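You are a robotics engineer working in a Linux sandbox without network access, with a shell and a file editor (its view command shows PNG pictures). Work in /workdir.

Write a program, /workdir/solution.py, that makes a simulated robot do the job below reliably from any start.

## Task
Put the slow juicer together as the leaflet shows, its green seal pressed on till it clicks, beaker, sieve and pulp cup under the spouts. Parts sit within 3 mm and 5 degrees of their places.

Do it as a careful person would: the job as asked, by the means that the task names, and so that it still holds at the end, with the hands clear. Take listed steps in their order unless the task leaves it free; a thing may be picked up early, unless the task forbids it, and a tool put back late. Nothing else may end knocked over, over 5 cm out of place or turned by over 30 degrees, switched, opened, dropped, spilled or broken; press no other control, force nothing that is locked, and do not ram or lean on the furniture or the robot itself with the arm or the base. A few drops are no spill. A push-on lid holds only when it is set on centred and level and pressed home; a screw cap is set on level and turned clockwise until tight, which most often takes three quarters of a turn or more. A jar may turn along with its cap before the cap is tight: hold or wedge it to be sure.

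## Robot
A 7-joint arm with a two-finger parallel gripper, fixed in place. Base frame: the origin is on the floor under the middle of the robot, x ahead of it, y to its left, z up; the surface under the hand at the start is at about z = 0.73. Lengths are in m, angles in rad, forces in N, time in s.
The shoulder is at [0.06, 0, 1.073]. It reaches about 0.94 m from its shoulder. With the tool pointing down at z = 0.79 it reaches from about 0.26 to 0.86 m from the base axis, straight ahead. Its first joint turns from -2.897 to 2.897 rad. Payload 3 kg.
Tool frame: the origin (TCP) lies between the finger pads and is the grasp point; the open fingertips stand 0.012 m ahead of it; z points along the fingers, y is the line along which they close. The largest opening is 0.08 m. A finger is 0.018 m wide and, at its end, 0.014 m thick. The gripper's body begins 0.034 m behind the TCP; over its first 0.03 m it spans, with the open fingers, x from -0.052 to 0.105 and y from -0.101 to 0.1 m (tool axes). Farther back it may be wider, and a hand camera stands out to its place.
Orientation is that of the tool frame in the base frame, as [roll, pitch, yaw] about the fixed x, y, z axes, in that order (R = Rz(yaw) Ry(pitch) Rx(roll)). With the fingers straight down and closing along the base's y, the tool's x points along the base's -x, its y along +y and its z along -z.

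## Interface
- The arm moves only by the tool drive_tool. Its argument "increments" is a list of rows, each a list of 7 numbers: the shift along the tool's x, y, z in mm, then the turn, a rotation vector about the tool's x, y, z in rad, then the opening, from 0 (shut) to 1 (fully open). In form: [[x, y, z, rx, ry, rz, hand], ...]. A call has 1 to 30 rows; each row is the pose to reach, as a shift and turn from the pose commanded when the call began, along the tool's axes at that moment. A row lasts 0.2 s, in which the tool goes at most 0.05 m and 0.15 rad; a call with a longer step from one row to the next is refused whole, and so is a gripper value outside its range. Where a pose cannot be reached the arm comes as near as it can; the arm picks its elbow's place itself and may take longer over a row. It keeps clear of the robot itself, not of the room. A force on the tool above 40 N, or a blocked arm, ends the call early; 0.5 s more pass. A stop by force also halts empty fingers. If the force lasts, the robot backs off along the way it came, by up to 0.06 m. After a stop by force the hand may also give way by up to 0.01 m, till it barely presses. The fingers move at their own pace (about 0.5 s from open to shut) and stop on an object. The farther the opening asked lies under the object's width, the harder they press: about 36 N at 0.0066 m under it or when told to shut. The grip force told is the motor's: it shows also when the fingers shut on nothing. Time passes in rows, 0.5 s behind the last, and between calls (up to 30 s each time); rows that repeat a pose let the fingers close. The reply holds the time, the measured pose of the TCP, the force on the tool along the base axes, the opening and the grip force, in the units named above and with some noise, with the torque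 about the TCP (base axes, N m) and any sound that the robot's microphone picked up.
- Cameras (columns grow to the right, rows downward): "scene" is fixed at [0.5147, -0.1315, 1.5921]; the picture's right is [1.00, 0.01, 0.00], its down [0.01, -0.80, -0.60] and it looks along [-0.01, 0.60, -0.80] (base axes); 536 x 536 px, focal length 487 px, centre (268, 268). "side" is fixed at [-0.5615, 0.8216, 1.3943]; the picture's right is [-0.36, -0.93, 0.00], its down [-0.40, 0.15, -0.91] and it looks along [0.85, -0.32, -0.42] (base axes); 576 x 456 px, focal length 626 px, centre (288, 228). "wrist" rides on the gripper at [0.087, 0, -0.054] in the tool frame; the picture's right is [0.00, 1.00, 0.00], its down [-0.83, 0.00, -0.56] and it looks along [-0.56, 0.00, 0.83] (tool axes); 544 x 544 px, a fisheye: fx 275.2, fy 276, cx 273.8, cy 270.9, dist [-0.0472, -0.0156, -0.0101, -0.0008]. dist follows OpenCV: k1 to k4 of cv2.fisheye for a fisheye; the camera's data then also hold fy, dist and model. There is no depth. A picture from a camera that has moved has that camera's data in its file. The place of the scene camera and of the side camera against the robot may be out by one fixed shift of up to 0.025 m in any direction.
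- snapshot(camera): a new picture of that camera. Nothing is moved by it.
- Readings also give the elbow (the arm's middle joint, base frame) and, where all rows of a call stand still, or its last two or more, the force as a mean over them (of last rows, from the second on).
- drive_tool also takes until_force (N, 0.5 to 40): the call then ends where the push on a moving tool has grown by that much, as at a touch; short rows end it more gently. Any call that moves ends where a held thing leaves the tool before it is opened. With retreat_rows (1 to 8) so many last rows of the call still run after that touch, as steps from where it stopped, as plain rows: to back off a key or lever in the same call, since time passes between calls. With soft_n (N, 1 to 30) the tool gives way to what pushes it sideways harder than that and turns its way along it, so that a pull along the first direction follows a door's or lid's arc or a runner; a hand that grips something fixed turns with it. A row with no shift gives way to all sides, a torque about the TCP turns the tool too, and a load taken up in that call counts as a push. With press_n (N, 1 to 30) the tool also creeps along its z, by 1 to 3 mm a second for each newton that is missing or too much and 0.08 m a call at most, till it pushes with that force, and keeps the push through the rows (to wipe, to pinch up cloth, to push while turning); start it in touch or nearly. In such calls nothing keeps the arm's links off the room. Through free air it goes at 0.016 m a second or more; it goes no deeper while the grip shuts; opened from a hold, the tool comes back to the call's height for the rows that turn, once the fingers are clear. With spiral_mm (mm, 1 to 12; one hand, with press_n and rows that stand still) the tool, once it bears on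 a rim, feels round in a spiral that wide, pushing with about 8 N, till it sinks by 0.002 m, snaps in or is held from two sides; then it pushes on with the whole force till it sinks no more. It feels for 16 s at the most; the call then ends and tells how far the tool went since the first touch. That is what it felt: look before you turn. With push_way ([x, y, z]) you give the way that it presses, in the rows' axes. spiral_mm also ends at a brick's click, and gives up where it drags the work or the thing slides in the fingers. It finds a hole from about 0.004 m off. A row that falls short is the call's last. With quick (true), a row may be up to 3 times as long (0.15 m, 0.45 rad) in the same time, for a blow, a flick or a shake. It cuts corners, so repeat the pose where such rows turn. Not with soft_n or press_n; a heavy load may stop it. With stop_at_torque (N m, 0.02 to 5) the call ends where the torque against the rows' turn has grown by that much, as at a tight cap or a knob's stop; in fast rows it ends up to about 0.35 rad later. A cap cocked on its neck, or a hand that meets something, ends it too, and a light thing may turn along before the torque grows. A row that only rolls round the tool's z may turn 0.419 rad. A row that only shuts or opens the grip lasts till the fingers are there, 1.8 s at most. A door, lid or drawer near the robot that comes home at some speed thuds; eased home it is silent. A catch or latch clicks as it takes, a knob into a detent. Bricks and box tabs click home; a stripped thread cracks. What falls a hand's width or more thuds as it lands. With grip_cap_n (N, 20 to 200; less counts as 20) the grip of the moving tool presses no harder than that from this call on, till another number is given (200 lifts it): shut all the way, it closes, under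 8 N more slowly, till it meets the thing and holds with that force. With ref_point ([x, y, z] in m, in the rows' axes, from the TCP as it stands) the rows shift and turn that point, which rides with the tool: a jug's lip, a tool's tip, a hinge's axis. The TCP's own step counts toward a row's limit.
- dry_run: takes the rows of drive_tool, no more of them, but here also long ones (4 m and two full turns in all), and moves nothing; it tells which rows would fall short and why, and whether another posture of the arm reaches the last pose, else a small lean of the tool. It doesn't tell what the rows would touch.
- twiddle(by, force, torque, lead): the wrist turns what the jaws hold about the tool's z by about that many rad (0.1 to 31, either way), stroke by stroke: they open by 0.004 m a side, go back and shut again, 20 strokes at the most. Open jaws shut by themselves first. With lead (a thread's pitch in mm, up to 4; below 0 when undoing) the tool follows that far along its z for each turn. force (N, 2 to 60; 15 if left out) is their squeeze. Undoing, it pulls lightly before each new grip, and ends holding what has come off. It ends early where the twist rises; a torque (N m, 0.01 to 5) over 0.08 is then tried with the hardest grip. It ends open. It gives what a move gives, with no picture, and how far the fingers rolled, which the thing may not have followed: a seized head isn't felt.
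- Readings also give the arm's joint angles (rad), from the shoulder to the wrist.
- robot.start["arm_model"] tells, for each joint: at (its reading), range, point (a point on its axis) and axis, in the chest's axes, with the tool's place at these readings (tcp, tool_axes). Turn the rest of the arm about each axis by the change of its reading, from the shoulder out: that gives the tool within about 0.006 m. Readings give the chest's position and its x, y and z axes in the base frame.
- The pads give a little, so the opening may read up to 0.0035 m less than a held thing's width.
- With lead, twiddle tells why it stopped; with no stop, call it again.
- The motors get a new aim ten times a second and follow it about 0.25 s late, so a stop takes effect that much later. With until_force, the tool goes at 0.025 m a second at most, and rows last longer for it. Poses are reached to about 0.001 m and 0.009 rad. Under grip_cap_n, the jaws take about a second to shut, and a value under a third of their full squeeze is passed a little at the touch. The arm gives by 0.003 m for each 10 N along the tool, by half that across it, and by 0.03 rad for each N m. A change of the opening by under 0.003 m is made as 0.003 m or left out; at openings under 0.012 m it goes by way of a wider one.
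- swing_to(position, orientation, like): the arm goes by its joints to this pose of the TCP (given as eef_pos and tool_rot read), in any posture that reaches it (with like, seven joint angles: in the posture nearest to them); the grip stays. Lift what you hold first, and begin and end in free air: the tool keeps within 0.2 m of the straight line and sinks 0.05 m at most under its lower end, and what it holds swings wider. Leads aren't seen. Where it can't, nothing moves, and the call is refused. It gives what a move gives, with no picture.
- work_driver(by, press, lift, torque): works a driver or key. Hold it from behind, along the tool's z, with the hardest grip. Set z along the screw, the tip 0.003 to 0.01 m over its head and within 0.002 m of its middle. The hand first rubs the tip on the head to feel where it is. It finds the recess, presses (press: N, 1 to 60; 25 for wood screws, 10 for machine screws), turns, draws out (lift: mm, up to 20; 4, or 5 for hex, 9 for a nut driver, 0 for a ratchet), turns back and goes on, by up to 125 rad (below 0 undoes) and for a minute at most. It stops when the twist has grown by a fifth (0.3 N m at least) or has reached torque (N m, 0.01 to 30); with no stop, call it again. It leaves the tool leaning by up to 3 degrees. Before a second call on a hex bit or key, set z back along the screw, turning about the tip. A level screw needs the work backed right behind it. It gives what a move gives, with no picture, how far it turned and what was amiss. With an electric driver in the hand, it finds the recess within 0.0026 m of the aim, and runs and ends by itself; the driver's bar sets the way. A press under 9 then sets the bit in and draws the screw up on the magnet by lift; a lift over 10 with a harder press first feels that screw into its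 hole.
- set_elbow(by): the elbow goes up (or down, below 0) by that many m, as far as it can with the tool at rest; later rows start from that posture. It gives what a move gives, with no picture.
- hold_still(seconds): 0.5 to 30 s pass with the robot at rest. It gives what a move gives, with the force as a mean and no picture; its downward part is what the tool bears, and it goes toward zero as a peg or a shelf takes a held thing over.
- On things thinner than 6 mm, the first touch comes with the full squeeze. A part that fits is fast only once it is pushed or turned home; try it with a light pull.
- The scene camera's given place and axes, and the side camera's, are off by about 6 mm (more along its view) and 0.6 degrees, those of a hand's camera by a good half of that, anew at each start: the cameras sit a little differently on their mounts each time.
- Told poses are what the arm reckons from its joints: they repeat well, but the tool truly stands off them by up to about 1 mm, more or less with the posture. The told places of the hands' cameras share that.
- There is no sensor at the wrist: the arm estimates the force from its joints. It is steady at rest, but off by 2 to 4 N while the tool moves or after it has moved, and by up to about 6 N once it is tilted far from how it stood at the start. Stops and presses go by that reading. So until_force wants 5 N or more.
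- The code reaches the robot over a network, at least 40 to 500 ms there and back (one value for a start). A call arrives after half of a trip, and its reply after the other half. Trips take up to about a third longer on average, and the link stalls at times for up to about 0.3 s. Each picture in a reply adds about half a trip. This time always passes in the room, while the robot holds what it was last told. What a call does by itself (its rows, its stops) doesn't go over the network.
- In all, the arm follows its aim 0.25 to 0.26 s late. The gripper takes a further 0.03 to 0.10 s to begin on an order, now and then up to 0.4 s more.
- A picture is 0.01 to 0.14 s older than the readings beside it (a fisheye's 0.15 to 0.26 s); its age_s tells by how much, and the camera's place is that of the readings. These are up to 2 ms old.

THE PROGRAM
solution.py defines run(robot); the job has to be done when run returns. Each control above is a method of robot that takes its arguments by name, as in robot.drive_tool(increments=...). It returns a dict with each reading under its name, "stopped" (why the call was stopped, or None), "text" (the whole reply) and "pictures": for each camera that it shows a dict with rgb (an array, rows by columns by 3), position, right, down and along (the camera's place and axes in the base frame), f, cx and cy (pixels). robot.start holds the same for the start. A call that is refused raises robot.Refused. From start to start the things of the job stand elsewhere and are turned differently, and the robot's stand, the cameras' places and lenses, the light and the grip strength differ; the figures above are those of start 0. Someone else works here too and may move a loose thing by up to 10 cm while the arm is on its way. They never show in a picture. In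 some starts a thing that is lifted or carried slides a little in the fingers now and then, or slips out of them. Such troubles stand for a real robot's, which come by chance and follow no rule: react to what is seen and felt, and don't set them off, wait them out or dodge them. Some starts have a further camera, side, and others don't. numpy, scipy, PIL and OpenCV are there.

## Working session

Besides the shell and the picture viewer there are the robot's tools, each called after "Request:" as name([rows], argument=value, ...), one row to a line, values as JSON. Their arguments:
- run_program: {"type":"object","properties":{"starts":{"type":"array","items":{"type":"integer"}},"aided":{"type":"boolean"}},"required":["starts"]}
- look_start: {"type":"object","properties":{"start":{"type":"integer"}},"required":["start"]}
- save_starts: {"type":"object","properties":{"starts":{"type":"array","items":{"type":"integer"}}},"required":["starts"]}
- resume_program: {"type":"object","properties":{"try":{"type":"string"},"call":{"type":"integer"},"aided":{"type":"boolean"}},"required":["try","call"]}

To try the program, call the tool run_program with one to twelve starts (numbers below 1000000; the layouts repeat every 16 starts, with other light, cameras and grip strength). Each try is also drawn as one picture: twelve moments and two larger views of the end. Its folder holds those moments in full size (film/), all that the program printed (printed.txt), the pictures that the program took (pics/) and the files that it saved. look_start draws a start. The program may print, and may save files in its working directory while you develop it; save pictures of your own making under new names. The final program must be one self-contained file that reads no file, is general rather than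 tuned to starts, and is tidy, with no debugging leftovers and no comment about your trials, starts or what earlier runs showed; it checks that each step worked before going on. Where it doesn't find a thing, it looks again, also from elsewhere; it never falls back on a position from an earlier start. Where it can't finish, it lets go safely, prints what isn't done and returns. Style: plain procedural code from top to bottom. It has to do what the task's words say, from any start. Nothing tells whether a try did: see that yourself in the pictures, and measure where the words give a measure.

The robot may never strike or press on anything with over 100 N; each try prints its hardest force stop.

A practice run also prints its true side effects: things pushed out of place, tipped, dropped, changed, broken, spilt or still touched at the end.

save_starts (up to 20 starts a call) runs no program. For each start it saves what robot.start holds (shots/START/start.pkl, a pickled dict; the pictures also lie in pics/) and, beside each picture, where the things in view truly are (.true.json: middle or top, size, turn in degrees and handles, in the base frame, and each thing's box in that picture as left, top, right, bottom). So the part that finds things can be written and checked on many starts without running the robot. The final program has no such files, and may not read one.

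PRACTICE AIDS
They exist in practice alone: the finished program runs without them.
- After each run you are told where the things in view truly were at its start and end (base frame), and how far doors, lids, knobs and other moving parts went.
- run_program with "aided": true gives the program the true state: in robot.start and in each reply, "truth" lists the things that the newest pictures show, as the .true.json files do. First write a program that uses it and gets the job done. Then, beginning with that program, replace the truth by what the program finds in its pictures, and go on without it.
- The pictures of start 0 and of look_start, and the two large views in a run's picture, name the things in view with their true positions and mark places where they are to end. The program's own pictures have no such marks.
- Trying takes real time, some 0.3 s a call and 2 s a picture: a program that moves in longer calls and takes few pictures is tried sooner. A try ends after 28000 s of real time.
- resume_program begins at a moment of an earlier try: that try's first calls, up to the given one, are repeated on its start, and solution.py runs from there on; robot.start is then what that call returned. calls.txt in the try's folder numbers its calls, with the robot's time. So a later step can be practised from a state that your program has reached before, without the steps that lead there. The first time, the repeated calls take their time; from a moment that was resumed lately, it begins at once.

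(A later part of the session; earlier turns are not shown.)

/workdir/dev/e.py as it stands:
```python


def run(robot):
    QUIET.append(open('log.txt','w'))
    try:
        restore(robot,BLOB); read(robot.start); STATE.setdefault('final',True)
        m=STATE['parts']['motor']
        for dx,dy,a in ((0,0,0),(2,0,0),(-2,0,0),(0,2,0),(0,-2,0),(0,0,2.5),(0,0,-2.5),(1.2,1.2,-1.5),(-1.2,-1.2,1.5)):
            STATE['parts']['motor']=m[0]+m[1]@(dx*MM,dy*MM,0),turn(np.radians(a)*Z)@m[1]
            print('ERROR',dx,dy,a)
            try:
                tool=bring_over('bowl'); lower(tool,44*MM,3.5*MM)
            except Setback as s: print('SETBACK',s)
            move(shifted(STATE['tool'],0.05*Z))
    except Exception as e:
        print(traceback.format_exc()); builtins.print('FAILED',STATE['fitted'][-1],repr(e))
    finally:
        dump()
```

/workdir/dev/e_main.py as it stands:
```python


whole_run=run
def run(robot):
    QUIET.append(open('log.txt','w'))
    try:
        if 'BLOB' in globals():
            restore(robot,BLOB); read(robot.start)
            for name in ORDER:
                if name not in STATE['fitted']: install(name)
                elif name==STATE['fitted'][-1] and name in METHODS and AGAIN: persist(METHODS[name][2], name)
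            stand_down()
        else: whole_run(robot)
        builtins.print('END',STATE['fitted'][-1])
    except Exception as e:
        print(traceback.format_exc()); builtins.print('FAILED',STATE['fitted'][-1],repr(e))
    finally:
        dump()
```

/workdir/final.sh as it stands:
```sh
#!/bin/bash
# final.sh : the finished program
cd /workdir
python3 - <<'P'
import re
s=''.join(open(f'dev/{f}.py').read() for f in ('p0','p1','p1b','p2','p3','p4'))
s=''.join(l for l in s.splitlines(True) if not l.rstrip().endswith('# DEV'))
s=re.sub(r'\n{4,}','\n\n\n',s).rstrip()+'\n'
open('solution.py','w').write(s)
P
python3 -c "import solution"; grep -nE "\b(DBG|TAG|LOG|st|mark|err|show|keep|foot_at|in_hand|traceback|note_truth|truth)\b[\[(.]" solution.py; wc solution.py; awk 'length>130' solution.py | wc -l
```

```bash
cd /workdir; cp dev/e_main.py dev/e.py; ./final.sh; cat dev/p1.py dev/p1b.py
```

```text
 1367  8504 63307 solution.py
3
import cv2
import numpy as np
from scipy.spatial.transform import Rotation

MM = 0.001
X, Y, Z = np.eye(3)
DOWN = np.diag([-1.0, 1.0, -1.0])
SHOULDER = np.array([0.06, 0.0, 1.073])
WIDEST = 0.08
TABLE = 0.73
TRAY_FLOOR = 0.004
TRAY_RIM = 0.008
BOWL_WALL = 0.0536  # the pads square the bowl's wall, which puts its axis this far beside the TCP
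SEAL_SPRING = 1.2  # N; the squeezed seal pushes back harder than this
STATE = {}

# ---------------------------------------------------------------- the parts
# Millimetres, origin in the middle of the foot, z up, y toward the juicer's back.
#   body:  opaque profile (radius, height), counter-clockwise
#   rings: further visible circles (radius, height, x, y)
#   tubes: clear cylinders (radius, bottom, top, x, y)
#   boxes: opaque blocks (bearing in degrees, near, far, left, right, bottom, top)
#   vague: heights between which the outline is not sharp
#   bulk:  upright cylinders that enclose the part (radius, top, x, y)
SEAT = {"beaker": (-82.7, -57.9, 8.0), "cup": (82.7, -57.9, 8.0)}
SHAPES = {
    "motor": dict(body=[(0, 8), (55, 8), (55, 127.3), (54.3, 128), (46.5, 128), (46.5, 122), (0, 122)],
                  rings=[(r, z, x, y) for x, y, _ in SEAT.values() for r, z in ((40.8, 11.8), (37, 10.7))],
                  boxes=[(90, 57, 71, -7.5, 7.5, 130, 165)],
                  bulk=[(56, 129, 0, 0), (11, 166, 0, 64), (7, 157, 0, 0), (45, 12, -83, -58), (45, 12, 83, -58)]),
    "beaker": dict(rings=[(35.9, 82, 0, 0), (33, 82, 0, 0)], tubes=[(36, 5, 78, 0, 0)], bulk=[(36, 82, 0, 0)]),
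    "cup": dict(body=[(0, 0), (34.5, 0), (35.9, 2), (35.9, 81.4), (35.3, 82), (33, 82), (33, 3), (0, 3)],
                bulk=[(36, 82, 0, 0)]),
    "sieve": dict(body=[(0, 0), (27, 0), (30, 15.5), (36.8, 15.5), (36.8, 25.6), (36.4, 26), (31, 26), (28, 22.7), (28, 16),
                        (26.5, 1), (0, 1)],
                  rings=[(28.1, 16.1, 0, 0)], bulk=[(37, 26, 0, 0)]),
    "bowl": dict(rings=[(55.8, 75, 0, 0), (52.8, 75, 0, 0), (52.7, 10.5, 0, 0), (11, 22, 0, 0), (6.3, 22, 0, 0)],
                 boxes=[(90, 57, 70, 8.6, 11.8, 8, 79.5), (90, 57, 70, -11.8, -8.6, 8, 79.5), (-35, 55.5, 89.2, -12.7, 12.7, 4, 29.5)],
                 bulk=[(56, 75, 0, 0), (14, 80, 0, 63), (20, 33, 61, -43), (14, 32, -65, -45)]),
    "stopper": dict(body=[(0, 0), (5, 0), (6, 1.5), (6, 8), (8.8, 8), (8.8, 20.6), (7.5, 22), (0, 22)], bulk=[(9, 22, 0, 0)]),
    "seal": dict(body=[(11.6, 0), (16.8, 0), (16.8, 9), (11.6, 9)], bulk=[(17, 9, 0, 0)]),
    "frame": dict(body=[(46, 46), (50.4, 46), (50.4, 56), (46, 56)], base=[(46, 0), (52, 0), (52, 8), (46, 8)],
                  bulk=[(52, 56, 0, 0)]),
    "strainer": dict(body=[(30.6, 0), (33.2, 0), (41.5, 57.8), (51.7, 57.8), (51.9, 61), (39.3, 61), (39.4, 57.5)],
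                     bulk=[(52, 62, 0, 0)]),
    "auger": dict(body=[(0, 0), (28.8, 0), (28.8, 6.5), (19.2, 44), (10.3, 62), (10, 73.6), (8.8, 75), (0, 75)],
                  rings=[(9.7, 74.5, 0, 0)], vague=(8, 61), bulk=[(30, 45, 0, 0), (15, 75, 0, 0)]),
    "lid": dict(rings=[(59.8, 10, 0, 0), (40.7, 24, 0, 0), (21, 95, 0, -16), (18, 94.5, 0, -16)], tubes=[(21, 35, 92, 0, -16)],
                boxes=[(90, 60, 71, -7.5, 7.5, 3, 10)], bulk=[(60, 25, 0, 0), (21, 95, 0, -16), (10, 10, 0, 65)]),
    "pusher": dict(body=[(0, 0), (15.2, 0), (16.9, 2.2), (16.9, 65.5), (21.5, 65.5), (21.7, 76), (20, 77.8), (0, 77.8)],
                   bulk=[(22, 78, 0, 0)]),
}


# ---------------------------------------------------------------- geometry
def turn(vector):
    return Rotation.from_rotvec(vector).as_matrix()


def turn_between(a, b):
    """Rotation vector, in base axes, that takes orientation a to orientation b."""
    return Rotation.from_matrix(b @ a.T).as_rotvec()


def unit(v):
    return v / np.maximum(np.linalg.norm(v, axis=-1, keepdims=True), 1e-12)


def compose(outer, inner):
    return outer[0] + outer[1] @ inner[0], outer[1] @ inner[1]


def inverse(pose):
    return -pose[0] @ pose[1], pose[1].T


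# ---------------------------------------------------------------- cameras
def make_view(picture, tool=None, opening=0.0):
    axes = Rotation.from_matrix(np.column_stack([picture[k] for k in ("right", "down", "along")])).as_matrix()
    image = cv2.GaussianBlur(np.asarray(picture["rgb"], np.float32), (0, 0), 0.8)
    return dict(picture, told=(np.array(picture["position"], float), axes), image=image, tool=tool, opening=opening)


def camera(view):
    """Place and axes of a view's camera, with the measured error of the wrist mount taken out."""
    place, axes = view["told"]
    if view["tool"] is None:
        return place, axes
    return place + axes @ STATE["mount"][:3], axes @ turn(STATE["mount"][3:])


def project(view, points):
    place, axes = camera(view)
    x, y, z = np.moveaxis((points - place) @ axes, -1, 0)
    off = np.hypot(x, y) + 1e-12
    if "dist" in view:
        angle = np.minimum(np.arctan2(off, z), 1.3)
        k1, k2, k3, k4 = view["dist"]
        sq = angle * angle
        scale = angle * (1 + sq * (k1 + sq * (k2 + sq * (k3 + sq * k4)))) / off
    else:
        scale = 1 / np.maximum(z, 1e-3)
    return np.stack([view["cx"] + view["f"] * scale * x, view["cy"] + view.get("fy", view["f"]) * scale * y], -1)


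def sample(image, pixels):
    flat = pixels.reshape(len(pixels), -1, 2).astype(np.float32)
    values = cv2.remap(image, flat[..., 0], flat[..., 1], cv2.INTER_CUBIC, borderMode=cv2.BORDER_REPLICATE)
    return values.reshape(pixels.shape[:-1] + image.shape[2:])


def behind_box(eye, points, low, high):
    """Which points an axis-parallel box hides from the eye."""
    ray = points - eye
    ray = np.where(np.abs(ray) < 1e-9, 1e-9, ray)
    a, b = (np.array(low) - eye) / ray, (np.array(high) - eye) / ray
    enter, leave = np.minimum(a, b).max(-1), np.maximum(a, b).min(-1)
    return (enter < leave) & (enter < 1) & (leave > 0)


def in_sight(view, points):
    """Which points lie inside the picture and are not hidden by the hand."""
    pixels = project(view, points)
    rows, cols = view["image"].shape[:2]
    seen = (pixels > 4).all(-1) & (pixels < (cols - 5, rows - 5)).all(-1)
    if view["tool"] is None:
        return seen
    seen &= np.hypot(pixels[..., 0] - view["cx"], pixels[..., 1] - view["cy"]) < 0.47 * cols
    place, axes = view["tool"]
    eye, local = (camera(view)[0] - place) @ axes / MM, (points - place) @ axes / MM
    seen &= ~behind_box(eye, local, (-30, -105, -100), (26, 105, -33))
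    pad = view["opening"] / MM / 2
    for side in (1, -1):
        for inner, outer, back, front in ((0.5, 15, -9, 13), (8, 22, -18, -8), (12, 28, -35, -17)):
            y = sorted((side * (pad + inner), side * (pad + outer)))
            seen &= ~behind_box(eye, local, (-10.5, y[0], back), (10.5, y[1], front))
    return seen


# ---------------------------------------------------------------- outlines
def ring_points(radius, height, x=0.0, y=0.0):
    angle = np.linspace(0, 2 * np.pi, int(24 + 1.5 * radius), endpoint=False)
    out = np.column_stack([np.cos(angle), np.sin(angle), 0 * angle])
    return radius * out + (x, y, height), np.cross(Z, out), out


def limb_points(eye, start, end):
    """Points and tangents of the two lines where a cone's side turns away from the eye."""
    (r0, z0), (r1, z1) = start, end
    if abs(z1 - z0) < 4:
        return []
    cosine = (r0 + (r1 - r0) * (eye[2] - z0) / (z1 - z0)) / max(np.hypot(*eye[:2]), 1e-6)
    if abs(cosine) > 0.98:
        return []
    lines = []
    for side in (1, -1):
        angle = np.arctan2(eye[1], eye[0]) + side * np.arccos(cosine)
        out = np.array([np.cos(angle), np.sin(angle), 0])
        lines.append(line_points(r0 * out + z0 * Z, r1 * out + z1 * Z))
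    return lines


def line_points(start, end):
    count = int(2 + np.linalg.norm(end - start) / 3)
    share = (np.arange(count)[:, None] + 0.5) / count
    return start + share * (end - start), np.tile(unit(end - start), (count, 1))


def profile_outline(profile, eye):
    lines = []
    for k, (radius, height) in enumerate(profile):
        before, after = profile[k - 1], profile[(k + 1) % len(profile)]
        if radius == 0:
            continue
        points, tangents, out = ring_points(radius, height)
        sight = np.column_stack([((eye - points) * out).sum(1), eye[2] - points[:, 2]])
        facing = [sight @ (z1 - z0, r0 - r1) > 0 for (r0, z0), (r1, z1) in ((before, profile[k]), (profile[k], after))]
        edge = facing[0] != facing[1]
        lines += [(points[edge], tangents[edge])] + limb_points(eye, profile[k], after)
    return lines


def box_frame(box):
    bearing, near, far, left, right, bottom, top = box
    return turn(np.radians(bearing) * Z), np.array([near, left, bottom], float), np.array([far, right, top], float)


def box_outline(box, eye):
    axes, low, high = box_frame(box)
    local = eye @ axes
    facing = np.array([local < low, local > high])
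    lines = []
    for along in range(3):
        a, b = (along + 1) % 3, (along + 2) % 3
        for i in (0, 1):
            for j in (0, 1):
                if facing[i, a] != facing[j, b] and high[along] - low[along] > 4:
                    start = low.copy()
                    start[a], start[b] = (low, high)[i][a], (low, high)[j][b]
                    end = start.copy()
                    end[along] = high[along]
                    lines.append(line_points(axes @ start, axes @ end))
    return lines


def solid_mask(shape):
    """The inside of a shape's profiles, in quarter millimetres of radius and height."""
    if "mask" not in shape:
        mask = np.zeros((720, 280), np.uint8)
        for key in ("body", "base"):
            if key in shape:
                cv2.fillPoly(mask, [np.round(np.array(shape[key]) * 4).astype(np.int32) + (0, 8)], 1)
        shape["mask"] = cv2.erode(mask, np.ones((5, 5), np.uint8))
    return shape["mask"]


def hidden_by(shape, eye, points):
    """Which points (in the shape's frame, mm) its opaque pieces hide from the eye."""
    hidden = np.zeros(len(points), bool)
    if "body" in shape:
        mask = solid_mask(shape)
        steps = points[:, None] + unit(eye - points)[:, None] * np.arange(1.0, 150, 1.5)[:, None]
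        radius = np.minimum(np.hypot(steps[..., 0], steps[..., 1]) * 4, mask.shape[1] - 1).astype(int)
        height = np.clip(steps[..., 2] * 4 + 8, 0, mask.shape[0] - 1).astype(int)
        hidden |= mask[height, radius].any(1)
    for box in shape.get("boxes", ()):
        axes, low, high = box_frame(box)
        hidden |= behind_box(eye @ axes, points @ axes, low + 0.4, high - 0.4)
    return hidden


def outline(shape, pose, view, others=()):
    """Points and tangents, in the base frame, of the edges that a part shows in a view."""
    place, axes = pose
    eye = (camera(view)[0] - place) @ axes / MM
    lines = [ring_points(*ring)[:2] for ring in shape.get("rings", ())]
    for key in ("body", "base"):
        lines += profile_outline(shape.get(key, ()), eye)
    for radius, bottom, top, x, y in shape.get("tubes", ()):
        lines += [(p + (x, y, 0), t) for p, t in limb_points(eye - (x, y, 0), (radius, bottom), (radius, top))]
    for box in shape.get("boxes", ()):
        lines += box_outline(box, eye)
    points, tangents = (np.vstack(column) for column in zip(*lines))
    low, high = shape.get("vague", (0, 0))
    keep = ~hidden_by(shape, eye, points) & ((points[:, 2] <= low) | (points[:, 2] >= high))
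    points, tangents = place + points * MM @ axes.T, tangents @ axes.T
    for other, (place, axes) in others:
        keep &= ~hidden_by(other, (camera(view)[0] - place) @ axes / MM, (points - place) @ axes / MM)
    keep &= in_sight(view, points)
    return points[keep], tangents[keep]


def normals_in(view, points, tangents):
    pixels = project(view, points)
    along = unit(project(view, points + 0.1 * MM * tangents) - pixels)
    return pixels, np.stack([along[..., 1], -along[..., 0]], -1)


def contrast(view, pixels, normals):
    """Colour step across an edge, with dark places given a fair say."""
    a, b = sample(view["image"], pixels + 0.6 * normals), sample(view["image"], pixels - 0.6 * normals)
    return np.linalg.norm(a - b, axis=-1) * np.sqrt(120 / (np.abs(a + b).mean(-1) / 2 + 20))


def nearest_edges(view, points, tangents, reach):
    """Distance (px) from each outline point to its edge in the picture, the edge's weight, and px per metre."""
    pixels, normals = normals_in(view, points, tangents)
    steps = np.arange(-reach - 0.5, reach + 0.6, 0.5)
    strength = contrast(view, pixels[:, None] + steps[:, None] * normals[:, None], normals[:, None])
    left, mid, right = strength[:, :-2], strength[:, 1:-1], strength[:, 2:]
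    merit = np.where((mid >= left) & (mid >= right), np.minimum(mid, 40), 0) * np.exp(-(steps[1:-1] / reach) ** 2)
    row, best = np.arange(len(points)), merit.argmax(1)
    left, mid, right = left[row, best], mid[row, best], right[row, best]
    offset = steps[1:-1][best] + 0.25 * (left - right) / np.minimum(left - 2 * mid + right, -1e-6)
    weight = np.where(merit[row, best] > 0, mid ** 2 / (mid ** 2 + 64), 0)
    slope = np.column_stack([((project(view, points + 1e-5 * e) - pixels) * normals).sum(1) for e in (X, Y, Z)]) / 1e-5
    return np.where(weight > 0, offset, 0), weight, slope


def robust_step(jacobian, offset, weight, scale, sigma, gone):
    """Gauss-Newton step that ignores stray edges and keeps within sigma of the first guess."""
    step, stiffness = np.zeros(len(sigma)), np.diag(1 / sigma ** 2)
    for _ in range(6):
        w = 0.25 * weight / (1 + ((offset - jacobian @ step) / scale) ** 2) ** 2
        step = np.linalg.solve(jacobian.T * w @ jacobian + stiffness, jacobian.T * w @ offset - stiffness @ gone)
    return step


def fit_pose(shape, views, pose, sigma, reaches=(4, 3, 2, 2), pivot=None, frame=np.eye(3), others=(), mount_sigma=None):
    """Fit a part's outline to the pictures; sigma bounds shift and turn along the frame's axes.
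    With mount_sigma the wrist camera's mount is fitted too. Gives the pose and the share of the outline found,
    in which edges lost in glare count for little."""
    place, axes = pose
    pivot = place if pivot is None else pivot
    sigma = np.maximum(np.r_[sigma, [] if mount_sigma is None else mount_sigma], 1e-7)
    gone, support = np.zeros(len(sigma)), 0.0
    for reach in reaches:
        rows = []
        for view in views:
            points, tangents = outline(shape, (place, axes), view, others)
            if len(points) == 0:
                continue
            offset, weight, slope = nearest_edges(view, points, tangents, reach)
            eye, eye_axes = camera(view)
            columns = [slope @ frame, np.cross(points - pivot, slope) @ frame]
            if mount_sigma is not None:
                columns += [-slope @ eye_axes, -np.cross(points - eye, slope) @ eye_axes]
            white = sample(view["image"], project(view, points)[None])[0].min(-1) > 247
            rows.append((np.hstack(columns), offset, weight, np.maximum(weight, np.where(white, 0.3, 1))))
        if sum(len(row[1]) for row in rows) < 15:
            return pose, 0.0
        jacobian, offset, weight, due = (np.concatenate(column) for column in zip(*rows))
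        step = robust_step(jacobian, offset, weight, 0.5 * reach, sigma, gone)
        gone += step
        spin = turn(frame @ step[3:6])
        place, axes = pivot + spin @ (place - pivot) + frame @ step[:3], spin @ axes
        pivot = pivot + frame @ step[:3]
        if mount_sigma is not None:
            STATE["mount"] = STATE["mount"] + step[6:]
        support = weight @ (np.abs(offset - jacobian @ step) < 0.9) / due.sum()
    return (place, axes), support


# ---------------------------------------------------------------- finding the parts in pictures
# Brightness, green / red and blue / red of each paint against the picture's white: middle and spread.
PAINTS = {"orange": ((1.0, 0.58, 0.26), (0.45, 0.13, 0.16)), "green": ((0.55, 1.9, 1.1), (0.4, 0.42, 0.4)),
          "red": ((0.6, 0.25, 0.25), (0.35, 0.16, 0.16)), "black": ((0.1, 1.0, 1.0), (0.17, 0.25, 0.25)),
          "dark": ((0.27, 1.0, 1.0), (0.13, 0.15, 0.15)), "grey": ((0.58, 1.0, 1.03), (0.18, 0.1, 0.12)),
          "pale": ((0.9, 1.0, 1.0), (0.3, 0.15, 0.22)), "wood": ((0.65, 0.75, 0.53), (0.3, 0.09, 0.13)),
          "drab": ((0.35, 1.0, 1.0), (0.28, 0.15, 0.15)), "warm": ((0.9, 0.55, 0.35), (0.5, 0.35, 0.3)),
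          "plain": ((0.7, 0.95, 0.92), (0.45, 0.15, 0.22))}
# Circles round a part's axis that give it away: (an edge or a paint, radius, height, weight).
CUES = {
    "motor": [("edge", 55, 127, 1), ("edge", 46.5, 128, 1), ("dark", 51, 128, 1), ("red", 20, 60, 0.5)],
    "sieve": [("edge", 36.8, 24, 1), ("edge", 28, 22, 1), ("orange", 33, 25, 2), ("orange", 15, 20, -1)],
    "cup": [("edge", 36, 82, 2), ("black", 30, 82, 2), ("black", 42, 82, -0.5)],
    "strainer": [("edge", 51.9, 60, 1), ("edge", 39.3, 60, 1), ("dark", 46, 61, 2)],
    "pusher": [("edge", 21.7, 73, 2), ("dark", 13, 78, 2), ("dark", 29, 78, -1), ("black", 29, 78, -1)],
    "bowl": [("edge", 55.8, 75, 1), ("edge", 52.7, 10.5, 1), ("edge", 11, 22, 1), ("pale", 45, 75, 0.5)],
    "frame": [("edge", 50.4, 55, 1), ("edge", 46, 52, 1), ("edge", 46, 3, 1), ("grey", 48, 56, 1)],
    "auger": [("edge", 28, 5, 1), ("edge", 20, 40, 1), ("edge", 10, 72, 1), ("pale", 5, 75, 1)],
    "beaker": [("edge", 35.9, 82, 1), ("edge", 33, 82, 1), ("edge", 35, 1, 1), ("pale", 28, 82, 1)],
    "lid": [("edge", 59.8, 10, 2), ("edge", 40.7, 24, 1), ("pale", 48, 18, 1)],
    "seal": [("edge", 16.8, 6, 1), ("green", 14.2, 8, 3), ("green", 24, 8, -1)],
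    "stopper": [("edge", 9, 16, 1), ("orange", 4, 16, 3), ("orange", 21, 16, -3)],
}
# What is left to see of a part in glare: a spot (x, y, z in the part's frame) and the cues round it.
SPOTS = {"bowl": ((59, -41.5, 0), [("drab", 7, 25, 1), ("drab", 29, 25, -1.5)]),
         "lid": ((0, 65.5, 0), [("warm", 3, 9, 1), ("warm", 18, 9, -1.5)]),
         "stopper": ((0, 0, 0), [("warm", 4, 16, 1), ("warm", 21, 16, -1.5)])}
LEAST_SCORE = 0.42
CELL = 2 * MM
LEVEL = TABLE + TRAY_FLOOR / 2


def paint(view, colour):
    """How well each pixel of a view matches a paint."""
    if "tones" not in view:
        pixels = view["image"].reshape(-1, 3)
        lowest = pixels.min(1)
        balanced = (view["image"] + 4) / (np.median(pixels[lowest >= np.percentile(lowest, 92)], 0) + 4)
        view["tones"] = np.dstack([balanced.max(-1), np.minimum(balanced[..., 1:] / balanced[..., :1], (2.1, 1.35))])
    if colour not in view:
        middle, spread = PAINTS[colour]
        view[colour] = np.exp(-((((view["tones"] - middle) / spread) ** 2).sum(-1) / 2.6) ** 2).astype(np.float32)
    return view[colour]


def view_weights(name, view, grid):
    """How much a view counts on a level grid: most from straight above, and not where other parts stand in the way."""
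    points, eye = grid[1::3, 1::3] + 10 * MM * Z, camera(view)[0]
    weights = unit(eye - points)[..., 2] ** 4
    for x, y, radius, top in columns(skip=[name, "beaker", "bowl", "frame", "lid"]):
        passing = points + (eye - points) * (top - LEVEL - 10 * MM) / (eye[2] - LEVEL - 10 * MM)
        weights[np.hypot(passing[..., 0] - x, passing[..., 1] - y) < radius] *= 0.01
    return cv2.resize(weights.astype(np.float32), grid.shape[1::-1])


def cue_map(view, cue, grid, trust):
    """How well a view shows a cue round each point of a level grid, and how much that view counts there."""
    kind, radius, height, _ = cue
    points = grid + height * MM * Z
    pixels = project(view, points)
    trust = trust * cv2.resize(in_sight(view, points[1::3, 1::3]).astype(np.float32), grid.shape[1::-1])
    span = int(radius * MM / CELL) + 3
    y, x = np.mgrid[-span:span + 1, -span:span + 1]
    ring = np.exp(-(np.hypot(x, y) - radius * MM / CELL) ** 2)
    ring, angle = ring / ring.sum(), 2 * np.arctan2(y, x)
    if kind == "edge":
        flat = sample(view["image"], pixels)
        dx, dy = (cv2.Scharr(flat, -1, *order) / 32 for order in ((1, 0), (0, 1)))
        size = (dx * dx + dy * dy).sum(-1) + 20
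        layers = [((dx * dx - dy * dy).sum(-1) / size, ring * np.cos(angle)), (2 * (dx * dy).sum(-1) / size, ring * np.sin(angle))]
    else:
        layers = [(sample(paint(view, kind), pixels), ring)]
    return sum(cv2.filter2D(layer * trust, -1, kernel) for layer, kernel in layers), cv2.filter2D(trust, -1, ring)


def girth(name):
    return SHAPES[name]["bulk"][0][0] * MM


def height_of(name):
    return max(column[1] for column in SHAPES[name]["bulk"]) * MM


def level_grid(middle, span, height):
    steps = np.arange(-span, span, CELL)
    return middle * (1, 1, 0) + steps[None, :, None] * X + steps[:, None, None] * Y + height * Z


def likely_places(name, cues, views, middle, span):
    """The free places on the table within a span of the middle that best show the cues of a part, with their scores."""
    grid = level_grid(middle, span + 0.07, LEVEL)
    score, weights = 0, [view_weights(name, view, grid) for view in views]
    for cue in cues:
        found, trust = np.sum([cue_map(view, cue, grid, weight) for view, weight in zip(views, weights)], 0)
        score = score + cue[3] * found / (trust + 0.03)
    score = score / sum(cue[3] for cue in cues if cue[3] > 0)
    score[np.linalg.norm((grid - middle)[..., :2], axis=-1) > span] = -1
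    for x, y, radius, _ in columns(skip=[name]):
        score[np.hypot(grid[..., 0] - x, grid[..., 1] - y) < radius + 0.7 * cues[0][1] * MM] = -1
    places = []
    for _ in range(3):
        best = np.unravel_index(score.argmax(), score.shape)
        places.append((score[best], grid[best]))
        score[np.linalg.norm(grid - grid[best], axis=-1) < 0.025] = -1
    return places


def paint_at(colour, views, points):
    """How much of a paint the views show at some points."""
    matches = [sample(paint(view, colour), project(view, points)[None])[0][in_sight(view, points)] for view in views]
    return np.concatenate(matches).sum() / max(1, sum(map(len, matches)))


def on_ground(name, views, pose):
    """The pose, at the height of what lies round it: the wooden table or a tray."""
    ring = np.r_[pose[0][:2], LEVEL] + ring_points(girth(name) / MM + 6, 0)[0] * MM
    on_tray = name != "motor" and paint_at("pale", views, ring) > paint_at("wood", views, ring)
    return np.r_[pose[0][:2], TABLE + TRAY_FLOOR * on_tray + (0 if is_upright(pose) else girth(name))], pose[1]


def tray_rims(name, view):
    """Thin cylinders along the rims of the trays next to a part; they run where the wood ends."""
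    place = STATE["parts"][name][0]
    grid = level_grid(place, 0.06, TABLE + TRAY_RIM)
    matches = [(sample(paint(view, colour), project(view, grid)) > 0.4).astype(np.uint8) for colour in ("wood", "plain")]
    wood, plain = (cv2.morphologyEx(match, cv2.MORPH_OPEN, np.ones((3, 3), np.uint8)) for match in matches)
    border = cv2.dilate(wood, cv2.getStructuringElement(cv2.MORPH_ELLIPSE, (7, 7))) > wood
    beside = np.linalg.norm((grid - place)[..., :2], axis=-1) > girth(name)
    return np.array([(x, y, MM, z) for x, y, z in grid[border & beside & (plain > 0)]]).reshape(-1, 4)


def back_edge(views):
    """A point on the table's back edge, behind which a counter rises, and the direction toward it."""
    foot, axes = STATE["parts"]["motor"]
    for depth in np.arange(0.15, 0.5, 0.005):
        if paint_at("wood", views, foot + np.linspace((-0.15, depth, 0), (0.15, depth, 0), 30) @ axes.T) < 0.15:
            break
    return foot + depth * axes[:, 1], axes[:, 1]


def stances(name, place, spot):
    """The ways in which a part may stand or lie with a spot of it at a place."""
    if "boxes" in SHAPES[name]:
        return [(place - turn(angle * Z) @ spot, turn(angle * Z)) for angle in np.radians(np.arange(0, 360, 6))]
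    lying = [turn(angle * Z) @ turn(np.pi / 2 * Y) for angle in np.radians(np.arange(0, 360, 20)) if name == "stopper"]
    return [(place, np.eye(3))] + [(place + 9 * MM * Z - 13 * MM * axes[:, 2], axes) for axes in lying]


def is_upright(pose):
    return pose[1][2, 2] > 0.9


def fit_on_table(name, views, pose, reaches):
    """Fit a part that rests on the table or on a tray."""
    spin = 0.15 if "boxes" in SHAPES[name] or not is_upright(pose) else 0
    return fit_pose(SHAPES[name], views, pose, (0.006, 0.006, 0.0003, 0, 0, spin), reaches)


def best_fit(name, views, place, spot):
    """The pose and support of a part with a spot of it near a place."""
    wide = max(5, int(max(0.007 * view["f"] / np.linalg.norm(camera(view)[0] - place) for view in views)))
    rough = [fit_on_table(name, views, pose, (wide, wide // 2 + 1)) for pose in stances(name, place, spot)]
    guesses = [pose for pose, _ in sorted(rough, key=lambda fit: -fit[1])[:4]] + [rough[0][0]]
    guesses += [(guesses[0][0] + 3 * MM * way, guesses[0][1]) for way in (X, -X, Y, -Y)]
    fits = [fit_on_table(name, views, on_ground(name, views, pose), (wide // 2 + 2, 3, 2, 2)) for pose in guesses]
    return max(fits, key=lambda fit: fit[1])


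def candidates(name, views, middle, span):
    """Places worth a fit: their score, the place, and the spot of the part that would be there."""
    found = [(score, place, np.zeros(3)) for score, place in likely_places(name, CUES[name], views, middle, span)]
    if name in SPOTS:
        spot, cues = np.array(SPOTS[name][0]) * MM, SPOTS[name][1]
        found += [(min(score, 0.55), place, spot)
                  for score, place in likely_places(name, cues, views, middle, span + np.linalg.norm(spot))]
    return [candidate for candidate in found if candidate[0] > LEAST_SCORE]


def find(name, views, middle, span):
    """Search the pictures for a part within a span of the middle; notes its pose and tells whether it was found."""
    known, found = STATE["parts"].get(name), []
    fits = [(score, *best_fit(name, views, place, spot)) for score, place, spot in candidates(name, views, middle, span)]
    if known and (is_upright(known) or name == "stopper"):
        fits.append((LEAST_SCORE, *fit_on_table(name, views, on_ground(name, views, known), (6, 4, 3, 2, 2))))
    for score, pose, support in fits:
        if known and np.linalg.norm(pose[0] - known[0]) < 3 * MM:
            support += 0.1
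        free = gap_to(columns(skip=[name]), pose[0][None]) > 0.5 * girth(name)
        if support > 0.3 and score + support > 0.9 and free and any(in_sight(view, pose[0][None])[0] for view in views):
            found.append((score + support, pose))
        if free: DBG.append((name, float(score), float(support), pose[0] + (0 if is_upright(pose) else 0.012) * pose[1][:, 2]))  # DEV
    if found:
        STATE["parts"][name] = max(found, key=lambda option: option[0])[1]
    return bool(found)
```

```bash
cd /workdir; awk 'length>125 {print FILENAME": "FNR": "length}' solution.py | wc -l; awk 'length>130 {print FNR": "$0}' solution.py; head -12 solution.py
```

```text
9
43:                  boxes=[(90, 57, 70, 8.6, 11.8, 8, 79.5), (90, 57, 70, -11.8, -8.6, 8, 79.5), (-35, 55.5, 89.2, -12.7, 12.7, 4, 29.5)],
398:         layers = [((dx * dx - dy * dy).sum(-1) / size, ring * np.cos(angle)), (2 * (dx * dy).sum(-1) / size, ring * np.sin(angle))]
1216:             fits.append(fit_pose(SHAPES[name], views, guess, (0.002, 0.002, 0.002, 0.15, 0.15, 0), (4, 3, 2, 2), others=[(HUB, bowl)]))
"""Put the slow juicer together.

Each part is found by fitting its outline to pictures of the wrist camera. It is then taken, measured again in the
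fingers, lowered into its place by feel and checked with another picture. The order is the leaflet's.
"""
import cv2
import numpy as np
from scipy.spatial.transform import Rotation

MM = 0.001
X, Y, Z = np.eye(3)
DOWN = np.diag([-1.0, 1.0, -1.0])
```

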